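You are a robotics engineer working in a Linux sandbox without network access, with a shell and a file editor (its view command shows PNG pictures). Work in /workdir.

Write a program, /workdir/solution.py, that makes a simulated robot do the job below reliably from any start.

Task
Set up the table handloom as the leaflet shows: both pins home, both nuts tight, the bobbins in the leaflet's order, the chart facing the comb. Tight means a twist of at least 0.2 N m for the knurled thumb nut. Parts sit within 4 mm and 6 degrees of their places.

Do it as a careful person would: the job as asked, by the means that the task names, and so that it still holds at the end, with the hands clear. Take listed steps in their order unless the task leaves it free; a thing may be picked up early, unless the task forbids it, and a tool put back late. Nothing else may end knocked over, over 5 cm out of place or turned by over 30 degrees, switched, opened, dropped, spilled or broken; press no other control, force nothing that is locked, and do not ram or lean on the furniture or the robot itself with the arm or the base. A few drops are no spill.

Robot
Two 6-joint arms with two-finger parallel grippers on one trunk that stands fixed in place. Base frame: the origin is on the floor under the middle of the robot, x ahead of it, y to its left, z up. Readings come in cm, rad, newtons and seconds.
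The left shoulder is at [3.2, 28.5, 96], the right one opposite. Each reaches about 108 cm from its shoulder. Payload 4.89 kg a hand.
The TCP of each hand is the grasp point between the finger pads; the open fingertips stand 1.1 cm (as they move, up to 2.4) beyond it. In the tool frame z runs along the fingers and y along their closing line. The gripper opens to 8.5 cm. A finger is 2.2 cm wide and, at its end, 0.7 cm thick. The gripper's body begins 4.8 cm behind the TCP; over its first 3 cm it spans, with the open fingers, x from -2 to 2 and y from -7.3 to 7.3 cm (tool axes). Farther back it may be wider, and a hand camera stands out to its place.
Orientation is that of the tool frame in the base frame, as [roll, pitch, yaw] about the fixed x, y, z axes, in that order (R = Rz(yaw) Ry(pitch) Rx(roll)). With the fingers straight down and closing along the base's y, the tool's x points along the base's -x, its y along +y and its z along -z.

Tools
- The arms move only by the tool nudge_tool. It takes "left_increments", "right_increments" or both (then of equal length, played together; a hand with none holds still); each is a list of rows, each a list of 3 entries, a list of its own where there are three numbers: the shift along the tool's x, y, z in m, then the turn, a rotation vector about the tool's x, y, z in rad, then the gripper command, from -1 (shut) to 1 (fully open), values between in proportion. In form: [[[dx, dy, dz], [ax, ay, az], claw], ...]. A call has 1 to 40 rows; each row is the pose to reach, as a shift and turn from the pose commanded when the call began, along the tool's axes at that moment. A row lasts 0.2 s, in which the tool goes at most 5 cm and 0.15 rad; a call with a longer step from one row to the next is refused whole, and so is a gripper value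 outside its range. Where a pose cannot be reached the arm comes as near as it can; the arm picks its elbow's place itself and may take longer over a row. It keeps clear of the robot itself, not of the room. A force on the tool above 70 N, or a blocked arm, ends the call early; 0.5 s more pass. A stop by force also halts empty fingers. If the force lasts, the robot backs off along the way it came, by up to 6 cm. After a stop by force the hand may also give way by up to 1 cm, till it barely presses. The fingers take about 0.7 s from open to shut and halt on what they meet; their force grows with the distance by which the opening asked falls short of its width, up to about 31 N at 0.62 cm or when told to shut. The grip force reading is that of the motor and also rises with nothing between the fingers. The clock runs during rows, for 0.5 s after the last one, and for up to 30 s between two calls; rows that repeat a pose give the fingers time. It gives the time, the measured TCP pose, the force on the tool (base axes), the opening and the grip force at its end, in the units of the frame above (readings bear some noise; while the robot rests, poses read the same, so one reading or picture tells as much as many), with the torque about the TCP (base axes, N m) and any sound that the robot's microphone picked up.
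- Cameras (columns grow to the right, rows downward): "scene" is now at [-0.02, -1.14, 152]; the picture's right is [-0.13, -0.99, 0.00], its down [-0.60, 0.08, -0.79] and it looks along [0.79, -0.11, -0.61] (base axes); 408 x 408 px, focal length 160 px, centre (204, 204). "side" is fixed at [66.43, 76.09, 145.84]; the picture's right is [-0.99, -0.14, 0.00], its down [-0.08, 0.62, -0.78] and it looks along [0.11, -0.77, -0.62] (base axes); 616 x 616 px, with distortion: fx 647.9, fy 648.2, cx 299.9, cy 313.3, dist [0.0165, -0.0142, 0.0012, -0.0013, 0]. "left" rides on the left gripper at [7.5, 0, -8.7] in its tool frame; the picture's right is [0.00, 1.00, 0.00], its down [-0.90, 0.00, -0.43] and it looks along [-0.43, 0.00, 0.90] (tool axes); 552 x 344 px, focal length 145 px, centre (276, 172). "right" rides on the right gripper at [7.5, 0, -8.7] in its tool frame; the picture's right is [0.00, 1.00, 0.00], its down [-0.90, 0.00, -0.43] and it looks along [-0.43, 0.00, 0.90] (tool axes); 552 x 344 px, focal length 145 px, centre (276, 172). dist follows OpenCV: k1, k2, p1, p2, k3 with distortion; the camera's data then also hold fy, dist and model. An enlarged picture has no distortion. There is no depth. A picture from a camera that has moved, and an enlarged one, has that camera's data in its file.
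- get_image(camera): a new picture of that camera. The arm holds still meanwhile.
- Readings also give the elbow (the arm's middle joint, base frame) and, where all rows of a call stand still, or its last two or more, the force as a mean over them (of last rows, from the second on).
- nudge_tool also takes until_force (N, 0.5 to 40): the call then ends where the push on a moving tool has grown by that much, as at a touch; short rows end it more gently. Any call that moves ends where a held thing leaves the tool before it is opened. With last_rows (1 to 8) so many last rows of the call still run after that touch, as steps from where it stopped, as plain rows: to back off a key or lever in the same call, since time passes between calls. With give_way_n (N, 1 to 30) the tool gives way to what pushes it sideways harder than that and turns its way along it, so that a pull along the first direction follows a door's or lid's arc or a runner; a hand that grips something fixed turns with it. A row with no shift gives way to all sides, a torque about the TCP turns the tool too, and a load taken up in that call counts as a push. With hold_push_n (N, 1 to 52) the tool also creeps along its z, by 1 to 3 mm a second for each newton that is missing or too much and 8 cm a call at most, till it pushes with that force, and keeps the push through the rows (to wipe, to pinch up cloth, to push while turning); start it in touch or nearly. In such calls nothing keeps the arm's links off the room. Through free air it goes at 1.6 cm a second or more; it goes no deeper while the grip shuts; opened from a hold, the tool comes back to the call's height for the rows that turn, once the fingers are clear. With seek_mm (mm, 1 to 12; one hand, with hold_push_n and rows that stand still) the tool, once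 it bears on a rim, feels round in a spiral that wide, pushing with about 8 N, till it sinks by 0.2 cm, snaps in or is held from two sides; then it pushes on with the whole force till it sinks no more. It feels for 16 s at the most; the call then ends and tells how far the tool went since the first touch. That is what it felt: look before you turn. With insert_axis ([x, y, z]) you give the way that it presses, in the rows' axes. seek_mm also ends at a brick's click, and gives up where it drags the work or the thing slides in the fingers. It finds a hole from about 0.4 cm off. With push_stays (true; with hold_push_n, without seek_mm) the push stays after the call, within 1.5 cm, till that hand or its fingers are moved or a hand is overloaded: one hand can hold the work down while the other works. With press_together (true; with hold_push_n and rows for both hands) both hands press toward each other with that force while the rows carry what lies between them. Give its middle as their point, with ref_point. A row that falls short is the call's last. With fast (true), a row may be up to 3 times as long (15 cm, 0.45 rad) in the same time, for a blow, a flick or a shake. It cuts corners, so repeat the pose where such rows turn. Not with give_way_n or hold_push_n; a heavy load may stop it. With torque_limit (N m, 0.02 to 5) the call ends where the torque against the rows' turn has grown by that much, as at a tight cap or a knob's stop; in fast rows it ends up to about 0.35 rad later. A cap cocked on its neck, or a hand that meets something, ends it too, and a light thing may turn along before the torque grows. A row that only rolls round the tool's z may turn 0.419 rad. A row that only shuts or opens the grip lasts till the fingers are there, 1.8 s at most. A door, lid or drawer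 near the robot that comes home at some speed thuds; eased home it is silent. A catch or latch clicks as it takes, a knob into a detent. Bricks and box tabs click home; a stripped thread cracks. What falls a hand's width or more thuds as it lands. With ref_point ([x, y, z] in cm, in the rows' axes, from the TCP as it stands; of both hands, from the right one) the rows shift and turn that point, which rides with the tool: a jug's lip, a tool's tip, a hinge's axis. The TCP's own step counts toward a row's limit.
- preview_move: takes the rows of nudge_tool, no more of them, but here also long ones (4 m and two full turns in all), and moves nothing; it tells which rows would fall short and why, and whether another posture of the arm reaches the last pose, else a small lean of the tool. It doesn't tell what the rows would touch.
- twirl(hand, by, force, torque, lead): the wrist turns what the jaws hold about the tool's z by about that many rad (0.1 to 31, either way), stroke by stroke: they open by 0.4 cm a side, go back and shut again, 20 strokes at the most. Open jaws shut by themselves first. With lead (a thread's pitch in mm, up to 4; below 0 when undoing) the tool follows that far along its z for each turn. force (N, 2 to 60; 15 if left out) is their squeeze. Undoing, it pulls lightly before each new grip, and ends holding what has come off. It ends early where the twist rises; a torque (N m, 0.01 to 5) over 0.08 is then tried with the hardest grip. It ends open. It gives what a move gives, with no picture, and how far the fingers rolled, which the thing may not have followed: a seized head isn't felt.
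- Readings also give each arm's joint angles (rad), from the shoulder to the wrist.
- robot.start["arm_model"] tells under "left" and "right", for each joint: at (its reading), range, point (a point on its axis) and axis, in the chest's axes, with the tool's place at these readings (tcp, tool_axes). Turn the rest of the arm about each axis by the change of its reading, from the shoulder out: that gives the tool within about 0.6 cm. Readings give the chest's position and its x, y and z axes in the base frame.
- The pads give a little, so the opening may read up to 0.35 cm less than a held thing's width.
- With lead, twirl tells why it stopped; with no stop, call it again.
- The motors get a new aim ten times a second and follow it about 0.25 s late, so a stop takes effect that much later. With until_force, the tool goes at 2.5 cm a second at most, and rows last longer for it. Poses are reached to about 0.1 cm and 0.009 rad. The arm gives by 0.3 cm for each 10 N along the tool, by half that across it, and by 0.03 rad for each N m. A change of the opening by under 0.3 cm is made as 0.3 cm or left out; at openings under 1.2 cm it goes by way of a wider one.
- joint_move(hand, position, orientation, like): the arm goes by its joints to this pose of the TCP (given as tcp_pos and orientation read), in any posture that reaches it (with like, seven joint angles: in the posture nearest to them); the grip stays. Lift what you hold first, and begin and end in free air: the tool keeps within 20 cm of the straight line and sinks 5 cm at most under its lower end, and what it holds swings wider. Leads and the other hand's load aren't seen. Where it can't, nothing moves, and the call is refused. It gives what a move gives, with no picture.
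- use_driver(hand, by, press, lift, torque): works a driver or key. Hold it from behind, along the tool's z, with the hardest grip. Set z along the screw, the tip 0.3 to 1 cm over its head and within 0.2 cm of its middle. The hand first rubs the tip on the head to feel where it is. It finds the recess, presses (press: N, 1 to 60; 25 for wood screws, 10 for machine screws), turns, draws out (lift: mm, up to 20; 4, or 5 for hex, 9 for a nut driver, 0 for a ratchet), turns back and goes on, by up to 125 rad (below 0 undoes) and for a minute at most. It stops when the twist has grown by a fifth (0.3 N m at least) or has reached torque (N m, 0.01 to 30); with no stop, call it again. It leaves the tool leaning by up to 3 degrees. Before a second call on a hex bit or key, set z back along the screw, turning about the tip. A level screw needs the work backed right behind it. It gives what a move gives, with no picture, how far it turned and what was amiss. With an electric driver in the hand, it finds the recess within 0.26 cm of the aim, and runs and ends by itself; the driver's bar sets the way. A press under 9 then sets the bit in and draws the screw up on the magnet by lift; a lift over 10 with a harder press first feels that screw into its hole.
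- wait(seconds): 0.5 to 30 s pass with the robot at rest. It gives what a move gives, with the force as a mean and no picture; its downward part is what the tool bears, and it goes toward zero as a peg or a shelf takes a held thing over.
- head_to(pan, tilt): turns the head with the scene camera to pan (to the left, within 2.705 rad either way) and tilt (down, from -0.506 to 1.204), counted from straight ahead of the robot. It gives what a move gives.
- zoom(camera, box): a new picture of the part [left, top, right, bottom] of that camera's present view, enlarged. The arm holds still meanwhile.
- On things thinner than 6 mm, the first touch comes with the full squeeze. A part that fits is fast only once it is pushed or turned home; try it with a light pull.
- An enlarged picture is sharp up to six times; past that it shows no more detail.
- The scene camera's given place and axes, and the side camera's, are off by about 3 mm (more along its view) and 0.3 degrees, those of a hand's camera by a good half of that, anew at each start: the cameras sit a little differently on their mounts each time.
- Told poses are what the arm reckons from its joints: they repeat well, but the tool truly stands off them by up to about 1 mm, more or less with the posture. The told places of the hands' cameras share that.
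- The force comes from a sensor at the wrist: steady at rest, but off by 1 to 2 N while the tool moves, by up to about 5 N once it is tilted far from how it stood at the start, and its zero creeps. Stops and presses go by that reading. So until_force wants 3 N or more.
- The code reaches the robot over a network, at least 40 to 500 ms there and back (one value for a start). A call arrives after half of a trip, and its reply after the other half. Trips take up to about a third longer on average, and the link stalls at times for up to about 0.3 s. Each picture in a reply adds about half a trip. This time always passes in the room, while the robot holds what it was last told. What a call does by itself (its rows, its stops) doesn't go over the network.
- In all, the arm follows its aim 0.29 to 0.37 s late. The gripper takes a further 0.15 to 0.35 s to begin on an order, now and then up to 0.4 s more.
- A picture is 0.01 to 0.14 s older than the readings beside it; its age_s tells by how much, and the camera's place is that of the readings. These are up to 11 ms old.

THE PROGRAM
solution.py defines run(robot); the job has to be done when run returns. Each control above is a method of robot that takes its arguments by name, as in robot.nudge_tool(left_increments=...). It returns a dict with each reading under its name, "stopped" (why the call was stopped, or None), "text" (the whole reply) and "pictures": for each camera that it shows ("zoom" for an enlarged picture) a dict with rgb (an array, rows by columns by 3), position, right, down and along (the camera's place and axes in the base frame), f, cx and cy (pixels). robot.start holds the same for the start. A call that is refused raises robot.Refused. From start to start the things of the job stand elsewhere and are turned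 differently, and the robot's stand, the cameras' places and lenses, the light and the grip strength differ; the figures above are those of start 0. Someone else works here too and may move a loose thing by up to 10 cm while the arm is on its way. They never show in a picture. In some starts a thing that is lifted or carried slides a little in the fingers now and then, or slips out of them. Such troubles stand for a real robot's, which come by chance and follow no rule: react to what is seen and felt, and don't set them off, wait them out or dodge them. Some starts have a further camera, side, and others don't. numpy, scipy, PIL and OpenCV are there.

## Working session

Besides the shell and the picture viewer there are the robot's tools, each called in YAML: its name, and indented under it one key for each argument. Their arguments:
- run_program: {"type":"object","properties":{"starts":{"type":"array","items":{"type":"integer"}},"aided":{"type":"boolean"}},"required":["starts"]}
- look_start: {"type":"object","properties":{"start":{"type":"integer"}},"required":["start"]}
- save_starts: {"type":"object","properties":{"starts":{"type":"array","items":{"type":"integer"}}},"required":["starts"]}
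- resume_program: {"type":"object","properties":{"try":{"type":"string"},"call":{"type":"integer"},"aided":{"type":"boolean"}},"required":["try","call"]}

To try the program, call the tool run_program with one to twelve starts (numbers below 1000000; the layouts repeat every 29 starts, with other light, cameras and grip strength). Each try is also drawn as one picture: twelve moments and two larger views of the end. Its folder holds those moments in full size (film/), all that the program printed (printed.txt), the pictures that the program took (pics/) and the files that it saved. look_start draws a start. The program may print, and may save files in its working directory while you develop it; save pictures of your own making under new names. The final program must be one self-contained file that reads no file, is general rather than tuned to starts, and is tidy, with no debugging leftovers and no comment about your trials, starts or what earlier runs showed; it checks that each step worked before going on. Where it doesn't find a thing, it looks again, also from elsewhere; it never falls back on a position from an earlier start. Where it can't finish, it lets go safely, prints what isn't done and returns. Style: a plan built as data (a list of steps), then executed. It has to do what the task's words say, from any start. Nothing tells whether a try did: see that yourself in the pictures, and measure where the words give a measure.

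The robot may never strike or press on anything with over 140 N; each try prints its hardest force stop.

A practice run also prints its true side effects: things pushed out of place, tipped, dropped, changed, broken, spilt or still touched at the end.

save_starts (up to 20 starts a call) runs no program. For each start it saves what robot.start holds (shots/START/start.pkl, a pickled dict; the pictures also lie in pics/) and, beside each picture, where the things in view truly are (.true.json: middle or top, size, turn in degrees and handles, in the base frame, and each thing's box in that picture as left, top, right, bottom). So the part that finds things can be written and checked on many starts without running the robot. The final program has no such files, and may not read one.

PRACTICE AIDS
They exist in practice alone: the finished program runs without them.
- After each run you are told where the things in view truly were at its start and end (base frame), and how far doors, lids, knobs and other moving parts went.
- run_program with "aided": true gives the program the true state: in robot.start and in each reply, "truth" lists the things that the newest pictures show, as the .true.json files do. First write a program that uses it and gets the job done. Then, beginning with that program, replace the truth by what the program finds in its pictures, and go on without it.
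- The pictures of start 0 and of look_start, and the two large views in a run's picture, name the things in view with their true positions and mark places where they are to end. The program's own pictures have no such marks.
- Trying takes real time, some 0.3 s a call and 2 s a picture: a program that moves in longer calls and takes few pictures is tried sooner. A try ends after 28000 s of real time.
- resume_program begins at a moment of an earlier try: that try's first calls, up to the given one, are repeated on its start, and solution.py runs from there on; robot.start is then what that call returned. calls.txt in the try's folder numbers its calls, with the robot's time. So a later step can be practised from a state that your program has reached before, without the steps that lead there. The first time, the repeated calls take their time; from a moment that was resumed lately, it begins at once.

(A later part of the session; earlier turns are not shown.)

```bash
cd /workdir; cat src/e_bench.py src/f_survey.py
```

```text
# ---------------------------------------------------------------- the bench: what is where, and ways through it

TABLE_TOP = 74.0
OPENING, AMPLE, CROSSING, SWEEP = 1.4, 0.6, 15, 57
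BACK_OFF, LOOK_OFF = shift(z=-3), shift(-2.5, 0, -6)
EASY_AIM = tool_axes(lean=15)[:3, 2]
CUBE = np.array(list(itertools.product((-1, 1), repeat=3)))
ROOM_SHAPE = Shape(50).box((30, 160), (-110, 110), (-8, 0), False).box((106, 160), (-110, 110), (50, 90), False).finish()


def cheapest(options, surcharge):
    """Of (cost, option) pairs, the one whose cost and surcharge together are about the least."""
    best = (math.inf, None)
    for cost, option in sorted(options, key=lambda pair: pair[0]):
        if cost + 0.15 >= best[0]:
            break
        best = min(best, (cost + surcharge(option), option), key=lambda pair: pair[0])
    return best


def stand_off(arm, tool):
    """Where the hand waits and looks before it closes in; nearer to the shoulder if the arm is too short."""
    poses = [shift(*pull * unit(arm.root - tool[:3, 3])) @ tool @ LOOK_OFF for pull in (0, 2, 4)]
    return next(filter(arm.posture, poses), poses[-1])


def stride(start, end):
    distance, angle = gap_between(start, end)
    return math.hypot(distance, angle / 5)


def gates(arm, tool):
    """Poses above a tool pose, drawn back toward the shoulder, and leant or turned for a longer reach."""
    outward = unit((tool[:3, 3] - arm.root) * (1, 1, 0))
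    axes = rigid(axes=tool[:3, :3])
    leanings = [axes, turn(np.cross(outward, Z), 20) @ axes, tool_axes(heading(outward), 25)]
    return [tool @ shift(z=-back) for back in (6, 14)] + [
        shift(*tool[:3, 3] + rise * Z - pull * outward) @ leaning
        for rise, pull, leaning in itertools.product((5, 11, 18, 26), (0, 12), leanings)]


class Bench:
    """The two arms and everything that has been found on the table."""

    def __init__(self, robot):
        self.robot = robot
        self.arms = [Arm(robot, 'left', 1), Arm(robot, 'right', -1)]
        self.head = Camera(robot, 'scene', HEAD_CAMERA)
        self.surroundings = Body(shift(z=TABLE_TOP), shape=ROOM_SHAPE, name='table and shelf')
        self.things, self.lost, self.loom, self.wanted, self.achieved = [], [], {}, None, set()

    @property
    def base(self):
        return self.loom['base']

    def all(self, kind):
        return [thing for thing in self.things if thing.kind is kind]

    def spare(self, kind):
        return [thing for thing in self.all(kind) if thing not in self.loom.values()]

    def lose(self, thing):
        """Notes that a thing is not where it was thought to be."""
        self.things.remove(thing)
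        self.loom = {name: part for name, part in self.loom.items() if part is not thing or name == 'base'}
        self.lost.append(thing)

    def other(self, arm):
        return self.arms[arm is self.arms[0]]

    def holder(self, part):
        return next((arm for arm in self.arms if arm.load is part), None)

    def obstacles(self, part=None):
        return [(thing.shape, thing.pose) for thing in [self.surroundings] + self.things if thing is not part]

    @staticmethod
    def room(movers, obstacles, enough):
        for shape, pose in movers:
            back = inverse(pose)
            for other, place in obstacles:
                enough = shape.room(other, back @ place, enough)
        return enough

    def route(self, arm, target, margin):
        """The shortest clear way to a tool pose through gates above both ends, or None.

        The room that is asked for grows to the margin with the distance from the ends."""
        ends, obstacles = [arm.pose, target], self.obstacles(arm.load) + self.other(arm).limbs()

        def is_free(tool):
            load = [(arm.load.shape, tool @ arm.load.local)] if arm.load else []
            need = min(margin, 0.25 * min(gap_between(tool, end)[0] for end in ends) - 0.15)
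            return self.room(arm.limbs(tool) + load, obstacles, need) >= need

        def is_clear(start, end):
            tools = [blend(start, end, share) for share in np.linspace(0, 1, 2 + int(stride(start, end) / 1.5))]
            postures = [arm.posture(tool) for tool in tools[1:]]
            return (all(postures) and all(abs(one.roll - two.roll) < 1 for one, two in itertools.pairwise(postures))
                    and all(map(is_free, tools[:0:-4])) and all(map(is_free, tools[1:])))

        nodes = ends + [gate for end in ends for gate in gates(arm, end) if arm.posture(gate) and is_free(gate)]
        queue, routes = [(0.0, 0.0, 0, 0)], {}
        while queue and 1 not in routes:
            _, spent, node, before = heapq.heappop(queue)
            if node not in routes and (node == 0 or is_clear(nodes[before], nodes[node])):
                routes[node] = routes[before] + [nodes[node]] if node else []
                for onward in set(range(len(nodes))) - set(routes):
                    cost = spent + stride(nodes[node], nodes[onward]) + 3
                    heapq.heappush(queue, (cost + 1.5 * stride(nodes[onward], target), cost, onward, node))
        return routes.get(1)

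    def travel(self, arm, target):
        if stride(arm.pose, target) < 0.2:
            return
        route = self.route(arm, target, 1.8) or self.route(arm, target, 0.7)
        if not route:
            raise Trouble(f'the {arm.name} hand has no clear way')
        arm.move(route)
        if not arm.stopped and gap_between(arm.pose, target)[0] > 0.25:
            arm.move([target], pace=1.0)
        if gap_between(arm.pose, target)[0] > 0.6:
            raise Trouble(f'the {arm.name} hand did not arrive ({arm.stopped})')

    def lookout(self, arm):
        """Where an idle hand waits, with its camera on the loom."""
        x, y = self.base.pose[:2, 3]
        return shift(x - 17, y + 40 * arm.side, TABLE_TOP + 32) @ turn(X, -30 * arm.side) @ tool_axes(lean=15)

    def park(self, arm):
        if gap_between(arm.pose, self.lookout(arm))[0] > 3:
            self.travel(arm, self.lookout(arm))

    def limbs(self):
        return [limb for arm in self.arms for limb in arm.limbs()]

    def look(self, arm, regions):
        """Pictures of each region by the working hand's camera."""
        return [View(arm.camera.picture(region), arm.camera.mount, self.limbs()) for region in regions]

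    def watch(self, arm, region):
        """Pictures of a region by the idle hand's camera and the head's, with mounts that a fit may shift."""
        return [View(camera.picture(region), Body(camera.mount.pose, HAND_CAMERA), self.limbs())
                for camera in (self.other(arm).camera, self.head)]


def around(points, margin):
    return (np.reshape(points, (-1, 1, 3)) + margin * CUBE).reshape(-1, 3)


def extent(thing, margin):
    return around(carry(thing.pose, thing.shape.middle + CUBE * (thing.shape.high - thing.shape.middle)), margin)


class Stop:
    """A pose in which a part is taken or left, and the offsets by which it comes there.

    A part that is to be screwed on wants a plumb hand that can roll either way from the loom's y."""

    def __init__(self, bench, part, pose, way=(3 * Z,), screwed=False, blockers=()):
        self.bench, self.part, self.pose, self.way = bench, part, pose, way
        self.screwed, self.blockers, self.known = screwed, list(blockers), {}
        self.poses = pose @ np.array(spins(Z, 180) if screwed else part.kind.twins)

    def awkwardness(self, grip):
        """For each way round that the part may lie, how far the tool is from hanging easily."""
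        tools = self.poses @ grip.pose
        lean = np.arccos(np.clip(tools[:, :3, 2] @ EASY_AIM, -1, 1))
        return np.where(self.screwed & (tools[:, 2, 2] > -0.995), np.inf, (lean / 0.7) ** 2 + 0.4 * (1 + tools[:, 0, 0]))

    def hindrance(self, arm, grip, pose):
        tool, opened = pose @ grip.pose, min(grip.width + OPENING, WIDEST)
        stations = [(at, opened, [(self.part.shape, pose)]) for at in (tool, tool @ BACK_OFF, stand_off(arm, tool))]
        stations += [(shift(*offset) @ tool, grip.width, []) for offset in [0 * Z, *self.way]]
        postures = [arm.posture(station[0]) for station in stations]
        postures += [arm.posture(tool @ BACK_OFF @ turn(Z, roll)) for roll in (-SWEEP, SWEEP) if self.screwed]
        if not all(postures) or arm.side * (self.bench.base.middle[1] - tool[1, 3]) > CROSSING:
            return math.inf
        obstacles, room = self.bench.obstacles(self.part) + self.blockers, AMPLE
        for station, gap, part in stations:
            room = self.bench.room(arm.limbs(station, gap), obstacles + part, room)
            if room < 0.1:
                return math.inf
        return 2 * (AMPLE - room) + max(2 * max(0.8 - posture.elbow, 0) + 2 * max(abs(posture.sway) - 0.8, 0)
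                                        + max(abs(posture.roll) - 2.2, 0) for posture in postures)

    def best(self, arm, grip):
        """The cost of this grip here, and the part's pose that goes with it."""
        key = (arm.name, grip.pose.tobytes())
            self.known[key] = cheapest(zip(self.awkwardness(grip), self.poses), lambda pose: self.hindrance(arm, grip, pose))


def best_hold(holds, stops):
    """Of (arm, grip) pairs, the easiest one that serves at all these stops, or None."""
    def surcharge(hold):
        total = 0.0
        for stop in stops:
            total += stop.best(*hold)[0] - stop.awkwardness(hold[1]).min() if total < math.inf else 0
        return total

    return cheapest([(hold[1].cost + sum(stop.awkwardness(hold[1]).min() for stop in stops), hold) for hold in holds],
                    surcharge)[1]


# ---------------------------------------------------------------- finding the kit and reading the leaflet

FIXTURES = (BASE, HOLDER, RACK, LEAFLET)
PARTS = ((UPRIGHT, 2, HOLDER), (CHART, 1, HOLDER), (COMB, 1, HOLDER), (BOBBIN, 6, HOLDER), (PIN, 2, HOLDER),
         (NUT, 2, HOLDER), (RAIL, 1, RACK), (BEAM, 2, RACK), (ROD, 2, RACK))
TABLE_LOW, TABLE_HIGH = np.array([55, -65, TABLE_TOP]), np.array([126, 60, TABLE_TOP])
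OVERLOOKS = ((78, 27, 0, 10), (70, 38, -25, 20), (82, 18, 20, 15))
COARSE, WIDE = (0.6, 0.3, 0.15, 0.08), (0.8, 0.5, 0.3, 0.15, 0.08, 0.06)
SURE, DOUBTFUL = 0.45, 0.3


def overlook(arm, number):
    x, y, yaw, lean = OVERLOOKS[number]
    return shift(x, y * arm.side, TABLE_TOP + 36) @ tool_axes(yaw * arm.side, lean)


def calibrate(bench):
    """Finds how each hand's camera sits on its mount by where it sees the open fingers, against two backgrounds."""
    for arm in bench.arms:
        pads, mount, views = Body(np.eye(4), shape=pads_shape()), arm.camera.mount, []
        for tool in (arm.pose, overlook(arm, 0)):
            bench.travel(arm, tool)
            views.append(View(arm.camera.picture(around(carry(arm.pose, pads.shape.edges[:, :3]), 0.7)), mount, []))
            views[-1].told = inverse(arm.pose) @ views[-1].told
        adjust([mount], [pads], views, [], (0.3, 0.2, 0.15, 0.08, 0.06, 0.04))
        if pads.support > DOUBTFUL:
            mount.put(mount.pose, CALIBRATED, pivot=carry(inverse(LENS), Z))
        else:
            mount.put(np.eye(4), HAND_CAMERA)
    bench.achieved.add('calibrated')


def overview(bench, number):
    """Pictures of the whole table from both hands, held high over it, and from the head."""
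    for arm in bench.arms:
        bench.travel(arm, overlook(arm, number))
    shots = [(arm.camera, 3, [(x, y * arm.side, TABLE_TOP) for x in (56, 102) for y in (-12, 62)]) for arm in bench.arms]
    shots.append((bench.head, 4, [(x, y, TABLE_TOP + z) for x, z in ((62, 0), (120, 26)) for y in (-52, 48)]))
    return [View(camera.picture(region, zoom), camera.mount, bench.limbs()) for camera, zoom, region in shots]


def fitted(bench, kind, poses, spread, views):
    """Things of a kind fitted from these first guesses, the best borne out first."""
    things = [Body(pose, spread, kind.shape, kind.name, kind) for pose in poses]
    for thing in things:
        adjust([thing], [thing], views, bench.things, COARSE)
    return sorted(things, key=lambda thing: 0.06 * (thing.pose[2, 2] < 0.9) - thing.support)


def check_stock(bench, views):
    """Fits the loose things anew, and gives up for lost those that the pictures do not bear out."""
    for thing in [thing for thing in bench.things if not thing.anchor]:
        adjust([thing], [each for each in bench.things if thing in each.chain()], views, bench.things, COARSE)
        if thing.support < (DOUBTFUL if thing.shown > 0.5 else 0.4 * thing.shown):
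            bench.lose(thing)


def find_fixtures(bench, views):
    """Finds the base, the trays and the leaflet, which all face the robot, and sets the cameras roughly by them."""
    found = []
    for kind in FIXTURES:
        if not bench.all(kind):
            poses = ways_to_lie(kind, kind.rests, range(-125, -54), 1.0)
            guesses = likely_poses(kind, poses, TABLE_LOW, TABLE_HIGH, 1.0, views, bench.things, 6)
            found.append(fitted(bench, kind, guesses, FLAT, views)[0])
            bench.things.append(found[-1])
    if found:
        mounts = [] if 'aligned' in bench.achieved else [view.mount for view in views]
        adjust(found + mounts, found, views, bench.things, WIDE)
    bench.things = [thing for thing in bench.things if thing not in found or thing.support > DOUBTFUL]
    for base in set(bench.all(BASE)) & set(found):
        base.put(base.pose, STANDING)
        bench.loom['base'] = base
        for part in set(bench.loom.values()) - {base}:
            part.anchor = base


def guesses_for(bench, kind, tray, count, views):
    """Batches of poses in which a missing part may be, the likeliest batch first."""
    up = PLATE_TOP * Z
    boxes = [(thing.middle - 14, thing.middle + 14, 0 * Z, up) for thing in bench.lost if thing.kind is kind]
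    for tray in bench.all(tray):
        if tray.kind is HOLDER:
            yield [tray.pose @ shift(x, y, TRAY_FLOOR) for name, x, y in POCKETS if name == kind.name], ON_TABLE
            boxes.append((tray.middle - 16, tray.middle + 16, TRAY_FLOOR * Z, TRAY_FLOOR * Z))
        else:
            boxes.append((tray.middle - (16, 32, 0), tray.middle + (16, 20, 0), 0 * Z, TRAY_RIM * Z))
    step = 0.7 if kind.shape.reach > 10 else 0.45
    known = [thing for thing in bench.things if thing.kind not in (BASE, HOLDER, RACK)]
    for low, high, foot, top in boxes + [(TABLE_LOW, TABLE_HIGH, 0 * Z, up)]:
        low, high = (np.clip(corner, TABLE_LOW, TABLE_HIGH) for corner in (low, high))
        poses = ways_to_lie(kind, kind.rests, range(360), step)
        yield likely_poses(kind, poses, low + foot, high + top, step, views, known, count + 6), astray(kind) if any(top - foot) else ON_TABLE


def stands_free(bench, part):
    others = [(thing.shape, thing.pose) for thing in bench.things if thing.kind not in (HOLDER, RACK)]
    return bench.room([(part.shape, part.pose)], others, 0) > -0.25


def hue(view, points, others):
    """The colour that a view shows at those of the points that nothing covers: two tints and a lightness."""
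    points = points[view.uncovered(points, others)]
    if len(points) < 8:
        return np.full(3, np.nan)
    red, green, blue = np.log(np.median(view.sample(view.project(points)), axis=0))
    return np.array([red - green, green - blue, 0.4 * (red + green + blue) / 3])


def ring(radius):
    return [radius * carry(spin, X) for spin in spins(Z, 20)]


def turn_print_out(chart, views):
    """Turns the chart's model round if the pictures show its print on the other side."""
    def facing(view):
        return unit(chart.middle - view.pose[:3, 3]) @ chart.pose[:3, 1]

    view = max(views, key=lambda each: abs(facing(each)))
    field = carry(chart.pose, [(x, 0, z) for x in np.arange(-2.5, 3, 0.5) for z in np.arange(3, 9, 0.5)])
    red, green, _ = np.log(view.sample(view.project(field)).T)
    if (np.std(red - green) > 0.1) != (facing(view) > 0):
        chart.put(chart.pose @ turn(Z, 180), ON_TABLE)


def find_parts(bench, views):
    for kind, count, tray in PARTS:
        batches = guesses_for(bench, kind, tray, count, views)
        while len(bench.all(kind)) < count and (batch := next(batches, None)):
            for part in fitted(bench, kind, *batch, views):
                if len(bench.all(kind)) < count and part.support > SURE and stands_free(bench, part):
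                    if kind is CHART:
                        turn_print_out(part, views)
                    if kind is BOBBIN:
                        wool = carry(part.pose, [point + height * Z for point in ring(0.8) for height in (1.5, 2.5, 3.5)])
                        part.colour = np.nanmedian([hue(view, wool, bench.things) for view in views], axis=0)
                    if kind is not BOBBIN or np.isfinite(part.colour).all():
                        bench.things.append(part)


def read_leaflet(bench):
    """Reads the colours of the six bobbins, from left to right, off the leaflet's view from above."""
    leaflet, = bench.all(LEAFLET)
    panel = around(carry(leaflet.pose, [on_plan(14 * a, 8 * b) for a, b in SQUARE]), 0.8)
    others, readings = [thing for thing in bench.things if thing is not leaflet], []
    for camera in [arm.camera for arm in bench.arms] + [bench.head]:
        view, copy = View(camera.picture(panel), camera.mount, bench.limbs()), Body(leaflet.pose, STANDING, leaflet.shape)
        adjust([copy], [copy], [view], others, COARSE)
        dots = [carry(copy.pose, [on_plan(peg + x, y) for x, y, _ in ring(0.85)]) for peg in PEG_XS]
        reading = np.array([hue(view, dot, others) for dot in dots])
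        if copy.support > SURE and np.isfinite(reading).all():
            readings.append(reading)
    if readings:
        bench.wanted = np.median(readings, axis=0)


def bobbin_for(bench, peg):
    """The loose bobbin, if there is one, whose colour the leaflet shows on this peg."""
    if bench.wanted is None or not bench.spare(BOBBIN):
        return []
    seen = np.array([bobbin.colour for bobbin in bench.spare(BOBBIN)])
    cast = np.mean([bobbin.colour for bobbin in bench.all(BOBBIN)], axis=0) - bench.wanted.mean(0)
    pegs = [each for each in range(len(PEG_XS)) if f'bobbin {each + 1}' not in bench.loom]
    rows, columns = linear_sum_assignment(((seen - cast - bench.wanted[pegs, None]) ** 2).sum(2))
    return [bench.spare(BOBBIN)[column] for row, column in zip(rows, columns) if pegs[row] == peg]


def align_cameras(bench, views):
    """Turns the three cameras on their mounts till they agree on all that was found."""
    seen = [thing for thing in bench.things if thing.kind not in (HOLDER, RACK, LEAFLET)]
    adjust(seen + [view.mount for view in views], seen, views, bench.things, (0.3, 0.2, 0.15, 0.08, 0.06, 0.04))
    bench.achieved.add('aligned')


def missing(bench):
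    counts = [(kind, 1) for kind in (BASE, LEAFLET)] + [(kind, count) for kind, count, _ in PARTS]
    return [kind.name for kind, count in counts if len(bench.all(kind)) < count]


def take_stock(bench):
    """Looks over the table, from one place after another, till nothing is missing."""
    for arm in bench.arms:
        if arm.has_dropped:
            arm.load.put(arm.load.pose, ASTRAY)
            bench.lose(arm.load)
            arm.load = None
    for number in range(len(OVERLOOKS)):
        views = overview(bench, number)
        check_stock(bench, views)
        find_fixtures(bench, views)
        find_parts(bench, views)
        if 'aligned' not in bench.achieved and bench.all(BASE):
            align_cameras(bench, views)
        if bench.wanted is None and bench.all(LEAFLET):
            read_leaflet(bench)
        if not missing(bench) and bench.wanted is not None:
            bench.lost = []
            break
    if not bench.all(BASE):
        raise Trouble('the base is nowhere to be seen')
    bench.achieved.add('surveyed')
```

```bash
cd /workdir; cat src/g_handling.py src/h_seats.py src/i_plan.py
```

```text
# ---------------------------------------------------------------- taking, regrasping and leaving parts

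def resting(bench, part):
    return Stop(bench, part, part.pose, part.way_in)


def holds(arms, part):
    return [(arm, grip) for arm in arms for grip in part.kind.grips]


def let_go(arm):
    """Opens the fingers and draws the hand back; the part is then taken to stay where it is."""
    part, arm.load = arm.load, None
    if part:
        part.put(part.pose, astray(part.kind))
    arm.set_gap(max(arm.gap, arm.grasp) + OPENING)
    arm.move([arm.pose @ BACK_OFF, stand_off(arm, arm.pose)], pace=1.5)


def close_in(bench, arm, grip, source):
    """Looks at the part from near by, then shuts the fingers on it; gives its pose between them."""
    part, expected = source.part, source.part.pose
    hold = inverse(source.pose) @ source.best(arm, grip)[1] @ grip.pose
    bench.travel(arm, stand_off(arm, expected @ hold))
    arm.set_gap(grip.width + OPENING)
    adjust([part], [part], bench.look(arm, [extent(part, 1.5)]), bench.things)
    if part.support < DOUBTFUL or misplacement(part.kind, part.pose, expected) > 1.5:
        raise Trouble(f'the {part.name} is not where it was')
    tool, arm.grasp = part.pose @ hold, grip.width
    arm.move([tool @ BACK_OFF])
    arm.move([tool], pace=0.5, until_force=5)
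    if gap_between(arm.pose, tool)[0] > 0.3:
        arm.move([tool @ BACK_OFF], pace=1.5)
        raise Trouble(f'the fingers met something on the way to the {part.name}')
    miss = to_twist(inverse(arm.pose) @ tool) * (1, 0, 1, 0, 1, 0)
    arm.set_gap(0)
    if abs(arm.gap - grip.width) > 0.35 or arm.gap < 0.4 * grip.width:
        let_go(arm)
        raise Trouble(f'the fingers missed the {part.name}')
    return arm.pose @ from_twist(miss) @ inverse(grip.pose)


def take_over(arm, part, pose):
    part.put(pose, IN_HAND, arm.hand, carry(inverse(pose) @ arm.pose, 1.5 * Z))
    arm.load, arm.grasp = part, arm.gap


def pick(bench, arm, grip, source):
    bench.park(bench.other(arm))
    take_over(arm, source.part, close_in(bench, arm, grip, source))
    arm.move([shift(*offset) @ arm.pose for offset in source.way[::-1]], pace=1.0)


def table_area(bench):
    """The half planes that bound the stretch of table on which the base, the trays and the leaflet stand."""
    return ConvexHull(np.vstack([extent(thing, 0)[:, :2] for thing in bench.things if thing.kind in FIXTURES])).equations


def has_room(bench, part, pose, margin):
    """Whether the part would stand well on the table in this pose, and clear of all else."""
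    foot = carry(pose, part.shape.skin)[:, :2]
    others = [(thing.shape, thing.pose) for thing in bench.things if part not in thing.chain()]
    return ((np.c_[foot, np.ones(len(foot))] @ table_area(bench).T).max() < 0.5
            and bench.room([(part.shape, pose)], others, margin) >= margin)


def free_spots(bench, part):
    """Stops at which the part can be laid on the table, those near the middle first."""
    places = sorted(itertools.product(range(58, 104, 3), range(-30, 31, 3)), key=lambda at: math.dist(at, (70, 0)))
    poses = ways_to_lie(part.kind, part.kind.rests, range(0, 360, 45), 1.0)
    for (x, y), pose in itertools.product(places, poses):
        if has_room(bench, part, shift(x, y, TABLE_TOP) @ pose, 2.0):
            yield Stop(bench, part, shift(x, y, TABLE_TOP) @ pose)


def lay_down(bench, arm, goal=None):
    """Lays the held part on the table, if there is a spot for it from which it can be taken to the goal."""
    part = arm.load
    spots = (spot for spot in itertools.islice(free_spots(bench, part), 150) if spot.best(arm, arm.grip)[0] < math.inf)
    spot = next((spot for spot in itertools.islice(spots, 12) if not goal or best_hold(holds(bench.arms, part), [goal, spot])), None)
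    if spot:
        pose = spot.best(arm, arm.grip)[1]
        tool = pose @ arm.grip.pose
        bench.park(bench.other(arm))
        bench.travel(arm, shift(z=3) @ tool)
        arm.move([shift(z=-0.15) @ tool], pace=0.5, until_force=4)
        let_go(arm)
        part.put(pose, astray(part.kind))
        part.way_in = spot.way
    return spot


def hand_over(bench, giver, goal):
    """Passes the held part to the other hand, if that can take it in a grip that serves at the goal."""
    part, taker = giver.load, bench.other(giver)
    for lean, yaw, roll in itertools.product((60, 90, 30), (-60, -90), (0, 90, -90, 180)):
        tool = shift(64, 0, TABLE_TOP + 26) @ tool_axes(yaw * giver.side, lean) @ turn(Z, roll)
        if giver.posture(tool) and giver.posture(stand_off(giver, tool)) and bench.route(giver, tool, 1.8):
            offer = Stop(bench, part, tool @ part.local, (), blockers=giver.limbs(tool) + giver.limbs(tool, giver.gap + OPENING))
            if hold := best_hold(holds([taker], part), [goal, offer]):
                bench.travel(giver, tool)
                pose = close_in(bench, *hold, offer)
                giver.load = None
                take_over(taker, part, pose)
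                let_go(giver)
                return hold
    return None


def fetch(bench, part, goal):
    """Gets the part into a hand that can take it to the goal; gives that hand and the pose that the part will have."""
    for arm in bench.arms:
        if arm.load not in (None, part) and not lay_down(bench, arm):
            raise Trouble(f'there is no room to lay the {arm.load.name} down')
    for _ in range(6):
        if not (arm := bench.holder(part)):
            source = resting(bench, part)
            hold = best_hold(holds(bench.arms, part), [source, goal])
            if not (first := hold or best_hold(holds(bench.arms, part), [source])):
                raise Trouble(f'no grip gets at the {part.name}')
            pick(bench, *first, source)
        elif goal.best(arm, arm.grip)[0] < math.inf:
            hold = (arm, arm.grip)
        elif not (hold := None if lay_down(bench, arm, goal) else hand_over(bench, arm, goal)) and arm.load:
            lay_down(bench, arm)
        if hold:
            return hold[0], goal.best(*hold)[1]
    raise Trouble(f'no grip takes the {part.name} to its seat')


# ---------------------------------------------------------------- putting parts into their seats
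# A seat is set by marks on the parts that bear it; its way lists the offsets by which the part comes in.

Seat = namedtuple('Seat', 'name kind marks way peg', defaults=[None])
SIDES = {'left': -POST_X, 'right': POST_X}
IN_PLACE = 0.3
THREAD_HEIGHT, THREAD_LEAD, STROKE, TIGHT = 0.63, 1.0, 1.8, 0.3


def seat_pose(bench, seat):
    """Where the part belongs, by the places of the parts that bear it."""
    marks = np.array([carry(bench.loom[host].pose, point) for host, point in seat.marks])
    axes = rigid(axes=bench.base.pose[:3, :3])
    if len(marks) > 1:
        axes = swing(axes[:3, 0], marks[1] - marks[0]) @ axes
    return shift(*marks.mean(0)) @ axes


def seat_stop(bench, seat, part):
    way = carry(rigid(axes=bench.base.pose[:3, :3]), seat.way)
    return Stop(bench, part, seat_pose(bench, seat), way, screwed=seat.kind is NUT)


def sight_seat(bench, arm, seat, part, regions):
    """Fits the part and the parts that bear it to new pictures from both hands and the head; gives the views."""
    free = list(dict.fromkeys([bench.base, part] + [bench.loom[host] for host, _ in seat.marks]))
    watched = bench.watch(arm, np.vstack(regions + [extent(part, 1), extent(bench.base, 0)]))
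    views = bench.look(arm, regions) + watched
    adjust(free + [view.mount for view in watched], list(dict.fromkeys(free + list(bench.loom.values()))), views, bench.things)
    if bench.base.support < DOUBTFUL:
        raise Trouble('the base is not where it was')
    return views


def find_in_hand(bench, arm, views):
    """Fits the held part anew after it has slid or tipped between the fingers."""
    part, found = arm.load, []
    before, pinch = part.pose, arm.pose @ shift(z=1.5)
    for x, z, tip in itertools.product((-0.8, 0, 0.8), (0, 0.7, 1.4), (-12, -6, 0, 6, 12) if part.shape.reach > 3 else [0]):
        part.put(pinch @ shift(x, 0, z) @ turn(Y, tip) @ inverse(pinch) @ before, SLID, arm.hand, part.pivot)
        adjust([part], [part], views, bench.things, (0.4, 0.2, 0.08, 0.04))
        found.append((part.support, part.pose))
    support, pose = max(found, key=lambda pair: pair[0])
    take_over(arm, part, pose)
    return support


def line_up(bench, arm, seat, twin, doubt):
    """Brings the held part over its seat and gives the tool pose in which it is home."""
    part = arm.load

    def home():
        return seat_pose(bench, seat) @ twin @ inverse(part.local)

    hover = shift(*seat_stop(bench, seat, part).way[0])
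    bench.travel(arm, hover @ home())
    for _ in range(4):
        marks = [carry(bench.loom[host].pose, point) for host, point in seat.marks]
        views = sight_seat(bench, arm, seat, part, [around([mark, carry(hover, mark)], 2.5) for mark in marks])
        if (doubt or part.support < 0.55) and find_in_hand(bench, arm, views) < DOUBTFUL:
            break
        doubt = False
        distance, angle = gap_between(arm.pose, hover @ home())
        if distance < 0.35 and angle < 1.5:
            return home()
        arm.move([shift(z=0.5) @ hover @ home(), hover @ home()], pace=1.0)
    raise Trouble(f'the {seat.name} could not be lined up')


def insert(bench, arm, seat, twin):
    """Feels the held part into its seat and eases off; where it meets something, draws it back and lines it up again."""
    slack, beyond = (THREAD_HEIGHT + 0.2, 0) if seat.kind is NUT else (0.3, 0.3 if seat.kind is PIN else 0.12)
    for attempt, force in enumerate((5, 5, 8) if seat.kind is NUT else (9, 12, 15)):
        home = line_up(bench, arm, seat, twin, attempt > 0)
        way = seat_stop(bench, seat, arm.load).way
        outward = unit(way[-1])
        arm.move([shift(*offset) @ home for offset in [*way[1:], -beyond * outward]], pace=0.5, until_force=force)
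        short = (arm.pose[:3, 3] - home[:3, 3]) @ outward
        if short < slack:
            if seat.kind in (COMB, CHART):
                arm.move([shift(z=0.15) @ arm.pose])
            return
        arm.move([shift(*offset) @ home for offset in way[::-1] if offset @ outward > short - 0.1] or [arm.pose], pace=1.0)
    raise Trouble(f'the {seat.name} does not go in')


def offset_from_seat(bench, seat, part, views):
    """Fits a part that has been let go, from where it was left and from where it may have dropped or leant."""
    home, found = seat_pose(bench, seat), []
    leans = (-5, 5) if seat.kind in (COMB, CHART) else ()
    for pose in [part.pose, home] + [home @ turn(X, lean) for lean in leans]:
        part.put(pose, astray(part.kind))
        adjust([part], [part], views, bench.things, (0.15, 0.1, 0.06, 0.04))
        found.append((part.support, part.pose))
    part.support, pose = max(found, key=lambda pair: pair[0])
    part.put(pose, astray(part.kind))
    return carry(inverse(home), part.middle) - part.shape.middle


def check_seated(bench, arm, seat, part, rise=0.0):
    """Looks whether the part lies in its seat, or at most by rise above it, and if so counts it to the loom."""
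    views = sight_seat(bench, arm, seat, part, [extent(part, 2)])
    offset = offset_from_seat(bench, seat, part, views)
    height = np.clip(offset[2], 0, rise)
    if part.support < DOUBTFUL or np.linalg.norm(offset - height * Z) > IN_PLACE:
        bench.loom.pop(seat.name, None)
        raise Trouble(f'the {seat.name} is not in its seat')
    part.put(seat_pose(bench, seat) @ shift(z=height), ON_LOOM, bench.base, np.zeros(3))
    adjust([part], [part], views, bench.things, (0.15, 0.08, 0.04))
    bench.loom[seat.name] = part


def part_for(bench, seat):
    """Of the parts that suit the seat: one in a hand, else the nearest that needs no second grip, else the nearest."""
    def is_handy(part):
        return bench.holder(part) or best_hold(holds(bench.arms, part), [seat_stop(bench, seat, part), resting(bench, part)])

    parts = bench.spare(seat.kind) if seat.peg is None else bobbin_for(bench, seat.peg)
    if not parts:
        raise Trouble(f'the {seat.name} is nowhere to be seen')
    parts.sort(key=lambda part: 0 if bench.holder(part) else np.linalg.norm(part.middle - seat_pose(bench, seat)[:3, 3]))
    return next(filter(is_handy, parts), parts[0]) if len(parts) > 1 else parts[0]


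def install(seat, bench):
    part = part_for(bench, seat)
    goal = seat_stop(bench, seat, part)
    arm, pose = fetch(bench, part, goal)
    bench.park(bench.other(arm))
    insert(bench, arm, seat, inverse(goal.pose) @ pose)
    if seat.kind is NUT:
        part.put(part.pose, LEVEL)
        arm.load = None
        arm.twirl(1.0, TIGHT, THREAD_LEAD)
        arm.move([arm.pose @ BACK_OFF], pace=1.5)
    else:
        let_go(arm)
    part.way_in = goal.way
    check_seated(bench, arm, seat, part, THREAD_HEIGHT * (seat.kind is NUT))


def tighten(seat, bench):
    """Screws a nut down in short strokes that keep the fingers off the pegs, till it twice holds against the twist."""
    nut = bench.loom[seat.name]
    stop = seat_stop(bench, seat, nut)
    if not (hold := best_hold(holds(bench.arms, nut), [stop])):
        raise Trouble(f'no hand gets at the {seat.name}')
    (arm, grip), stalls = hold, 0
    twin = inverse(stop.pose) @ stop.best(*hold)[1]
    bench.park(bench.other(arm))
    bench.travel(arm, shift(z=THREAD_HEIGHT) @ stop.pose @ twin @ grip.pose @ BACK_OFF)
    arm.set_gap(grip.width + 1.2)
    sight_seat(bench, arm, seat, nut, [extent(nut, 2)])
    home = seat_pose(bench, seat) @ twin @ grip.pose
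    height = (inverse(seat_pose(bench, seat)) @ nut.pose)[2, 3]
    arm.move([shift(z=height) @ home], pace=0.5, until_force=5)
    for _ in range(40):
        arm.move([shift(z=max(height, 0.1)) @ home @ turn(Z, -SWEEP)])
        rolled = arm.twirl(STROKE, TIGHT, THREAD_LEAD)
        height -= rolled * THREAD_LEAD / (20 * math.pi)
        stalls = stalls + 1 if 'twist' in (arm.stopped or '') else 0
        if stalls >= 2 and rolled < 0.2:
            break
    arm.move([home @ BACK_OFF], pace=1.5)
    if stalls < 2:
        raise Trouble(f'the {seat.name} does not tighten')
    check_seated(bench, arm, seat, nut, THREAD_HEIGHT)
    if (inverse(seat_pose(bench, seat)) @ nut.pose)[2, 3] > IN_PLACE:
        raise Trouble(f'the {seat.name} sticks above the head rail')
    bench.achieved.add(f'{seat.name} tight')


def studs_in_reach(bench, pose):
    """Whether a plumb hand will get at both nuts with the base in this pose."""
    def reaches(arm, x):
        nut = pose @ shift(x, 0, PLATE_TOP + POST_LENGTH + RAIL_THICKNESS + THREAD_HEIGHT)
        posture = arm.posture(nut @ NUT.grips[0].pose @ BACK_OFF)
        return posture and posture.elbow > 0.36

    return all(any(reaches(arm, x) for arm in bench.arms) for x in SIDES.values())


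def draw_base_near(bench):
    """Slides the base by the least that brings both nuts within reach."""
    base = bench.base
    moves = sorted(itertools.product(np.arange(0, -12, -0.5), np.arange(-3, 3.1, 0.5), range(-12, 13, 3)),
                   key=lambda move: math.hypot(move[0], move[1], 0.3 * move[2]))
    for x, y, yaw in moves:
        pose = shift(x, y) @ base.pose @ turn(Z, yaw)
        if studs_in_reach(bench, shift(x=1.0) @ pose) and all(
                has_room(bench, base, blend(base.pose, pose, share), 0.7 * share) for share in (1, 0.5)):
            source = Stop(bench, base, base.pose, ())
            if hold := best_hold(holds(bench.arms, base), [source, Stop(bench, base, pose, ())]):
                arm, grip = hold
                bench.park(bench.other(arm))
                close_in(bench, arm, grip, source)
                grasp = inverse(base.pose) @ arm.pose
                arm.move([pose @ grasp], pace=0.5, until_force=15)
                x, y, yaw = *(arm.pose @ inverse(grasp))[:2, 3], heading((arm.pose @ inverse(grasp))[:3, 0])
                base.put(shift(x, y, base.pose[2, 3]) @ turn(Z, yaw), STANDING)
                let_go(arm)
                adjust([base], [base], bench.look(arm, [extent(base, 0.5)]), bench.things, COARSE)
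                if base.support < SURE or not studs_in_reach(bench, base.pose):
                    raise Trouble('the base did not follow')
                return
    raise Trouble('the base cannot be brought within reach')


# ---------------------------------------------------------------- the plan

def on_uprights(y, z):
    return [(f'{side} upright', (0, y, z)) for side in SIDES]


def from_above(depth):
    return [(0, 0, depth + 1.6), (0, 0, depth + 0.3)]


def over_hook(side):
    return [(0, 2.2 * side, 3.0), (0, 0.6 * side, 2.2), (0, 0.25 * side, 1.7), (0, 0.05 * side, 0.6)]


FRAME = [
    *(Seat(f'{side} upright', UPRIGHT, [('base', (x, 0, PLATE_TOP))], from_above(SOCKET_TOP - PLATE_TOP))
      for side, x in SIDES.items()),
    *(Seat(f'{side} pin', PIN, [('base', (x, -SOCKET_FACE, PIN_Z))], [(0, -PIN_SHANK - 1.2, 0), (0, -PIN_SHANK - 0.3, 0)])
      for side, x in SIDES.items()),
    Seat('comb', COMB, [('base', (0, COMB_Y, PLATE_TOP))], from_above(SLOT_TOP - PLATE_TOP)),
    Seat('chart', CHART, [('base', (0, CHART_Y, PLATE_TOP))], from_above(SLOT_TOP - PLATE_TOP)),
    Seat('lower beam', BEAM, on_uprights(-HOOK_Y, HOOK_SEATS[0] + 0.5),
         [(0, -2.8, 4.2), (0, -2.0, 3.0), (0, -0.8, 2.2), (0, -0.25, 1.8), (0, -0.05, 0.6)]),
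    Seat('front rod', ROD, on_uprights(-HOOK_Y, HOOK_SEATS[1] + 0.5),
         [(0, -2.6, 2.6), (0, -0.8, 2.1), (0, -0.25, 1.7), (0, -0.05, 0.6)]),
    Seat('back rod', ROD, on_uprights(HOOK_Y, HOOK_SEATS[1] + 0.5), over_hook(1)),
    Seat('upper beam', BEAM, on_uprights(-HOOK_Y, HOOK_SEATS[2] + 0.5), over_hook(-1)),
    Seat('head rail', RAIL, on_uprights(0, POST_LENGTH), from_above(STUD_LENGTH)),
]
NUTS = [Seat(f'{side} nut', NUT, [(f'{side} upright', (0, 0, POST_LENGTH + RAIL_THICKNESS))], [(0, 0, 2.6), (0, 0, 1.4)])
        for side in SIDES]
BOBBINS = [Seat(f'bobbin {peg + 1}', BOBBIN, [('head rail', (x, 0, RAIL_THICKNESS))], from_above(PEG_LENGTH), peg)
           for peg, x in enumerate(PEG_XS)][::-1]


def inspect(bench):
    """With the hands clear, looks whether every part is still in its seat."""
    for arm in bench.arms:
        bench.park(arm)
    region, parts = np.vstack([extent(part, 1) for part in bench.loom.values()]), list(bench.loom.values())
    cameras = [arm.camera for arm in bench.arms] + [bench.head]
    views = [View(camera.picture(region), Body(camera.mount.pose, HAND_CAMERA), bench.limbs()) for camera in cameras]
    adjust(parts + [view.mount for view in views], parts, views, bench.things)
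    if bench.base.support < DOUBTFUL:
        raise Trouble('the base is not where it was')
    for seat in FRAME + NUTS + BOBBINS:
        part = bench.loom[seat.name]
        if part.shown > 0.5 and part.support < 0.5 * DOUBTFUL:
            bench.lose(part)
            bench.achieved.discard(f'{seat.name} tight')
            raise Trouble(f'the {seat.name} has left its seat')
    bench.achieved.add('inspected')


Step = namedtuple('Step', 'name act is_done')


def achieving(name, act, mark):
    return Step(name, act, lambda bench: mark in bench.achieved)


def installing(seat):
    return Step(f'put the {seat.name} in place', functools.partial(install, seat), lambda bench: seat.name in bench.loom)


def tightening(seat):
    return achieving(f'tighten the {seat.name}', functools.partial(tighten, seat), f'{seat.name} tight')


def is_near_enough(bench):
    return 'base' in bench.loom and ('right nut tight' in bench.achieved or studs_in_reach(bench, bench.base.pose))


PLAN = [
    achieving('calibrate the cameras', calibrate, 'calibrated'),
    achieving('find the parts and read the leaflet', take_stock, 'surveyed'),
    Step('stand the base within reach', draw_base_near, is_near_enough),
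    *map(installing, FRAME),
    *(step(seat) for seat in NUTS for step in (installing, tightening)),
    *map(installing, BOBBINS),
    achieving('inspect the loom', inspect, 'inspected'),
]
PATIENCE = 6


def undone(bench):
    return [step for step in PLAN if not step.is_done(bench)]


def give_up(bench):
    """Lays down what the hands hold and takes them clear."""
    for arm in bench.arms:
        try:
            if arm.has_dropped:
                arm.load = None
            if arm.load:
                lay_down(bench, arm)
            bench.travel(arm, shift(62, 30 * arm.side, TABLE_TOP + 34) @ tool_axes())
        except (Trouble, bench.robot.Refused) as trouble:
            print(f'clearing the {arm.name} hand: {trouble}')


def run(robot):
    """Does the first step of the plan that is not done, again and again; after a trouble it takes stock anew."""
    bench, setbacks = Bench(robot), Counter()
    while (steps := undone(bench)) and setbacks[steps[0].name] < PATIENCE:
        try:
            steps[0].act(bench)
        except (Trouble, robot.Refused) as trouble:
            print(f'{steps[0].name}: {trouble}')
            setbacks[steps[0].name] += 1
            bench.achieved.discard('surveyed')
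    if steps:
        give_up(bench)
        print('not done:', '; '.join(step.name for step in steps if step is not PLAN[1] or len(bench.loom) < 2))
    else:
        print('the loom is set up')
```

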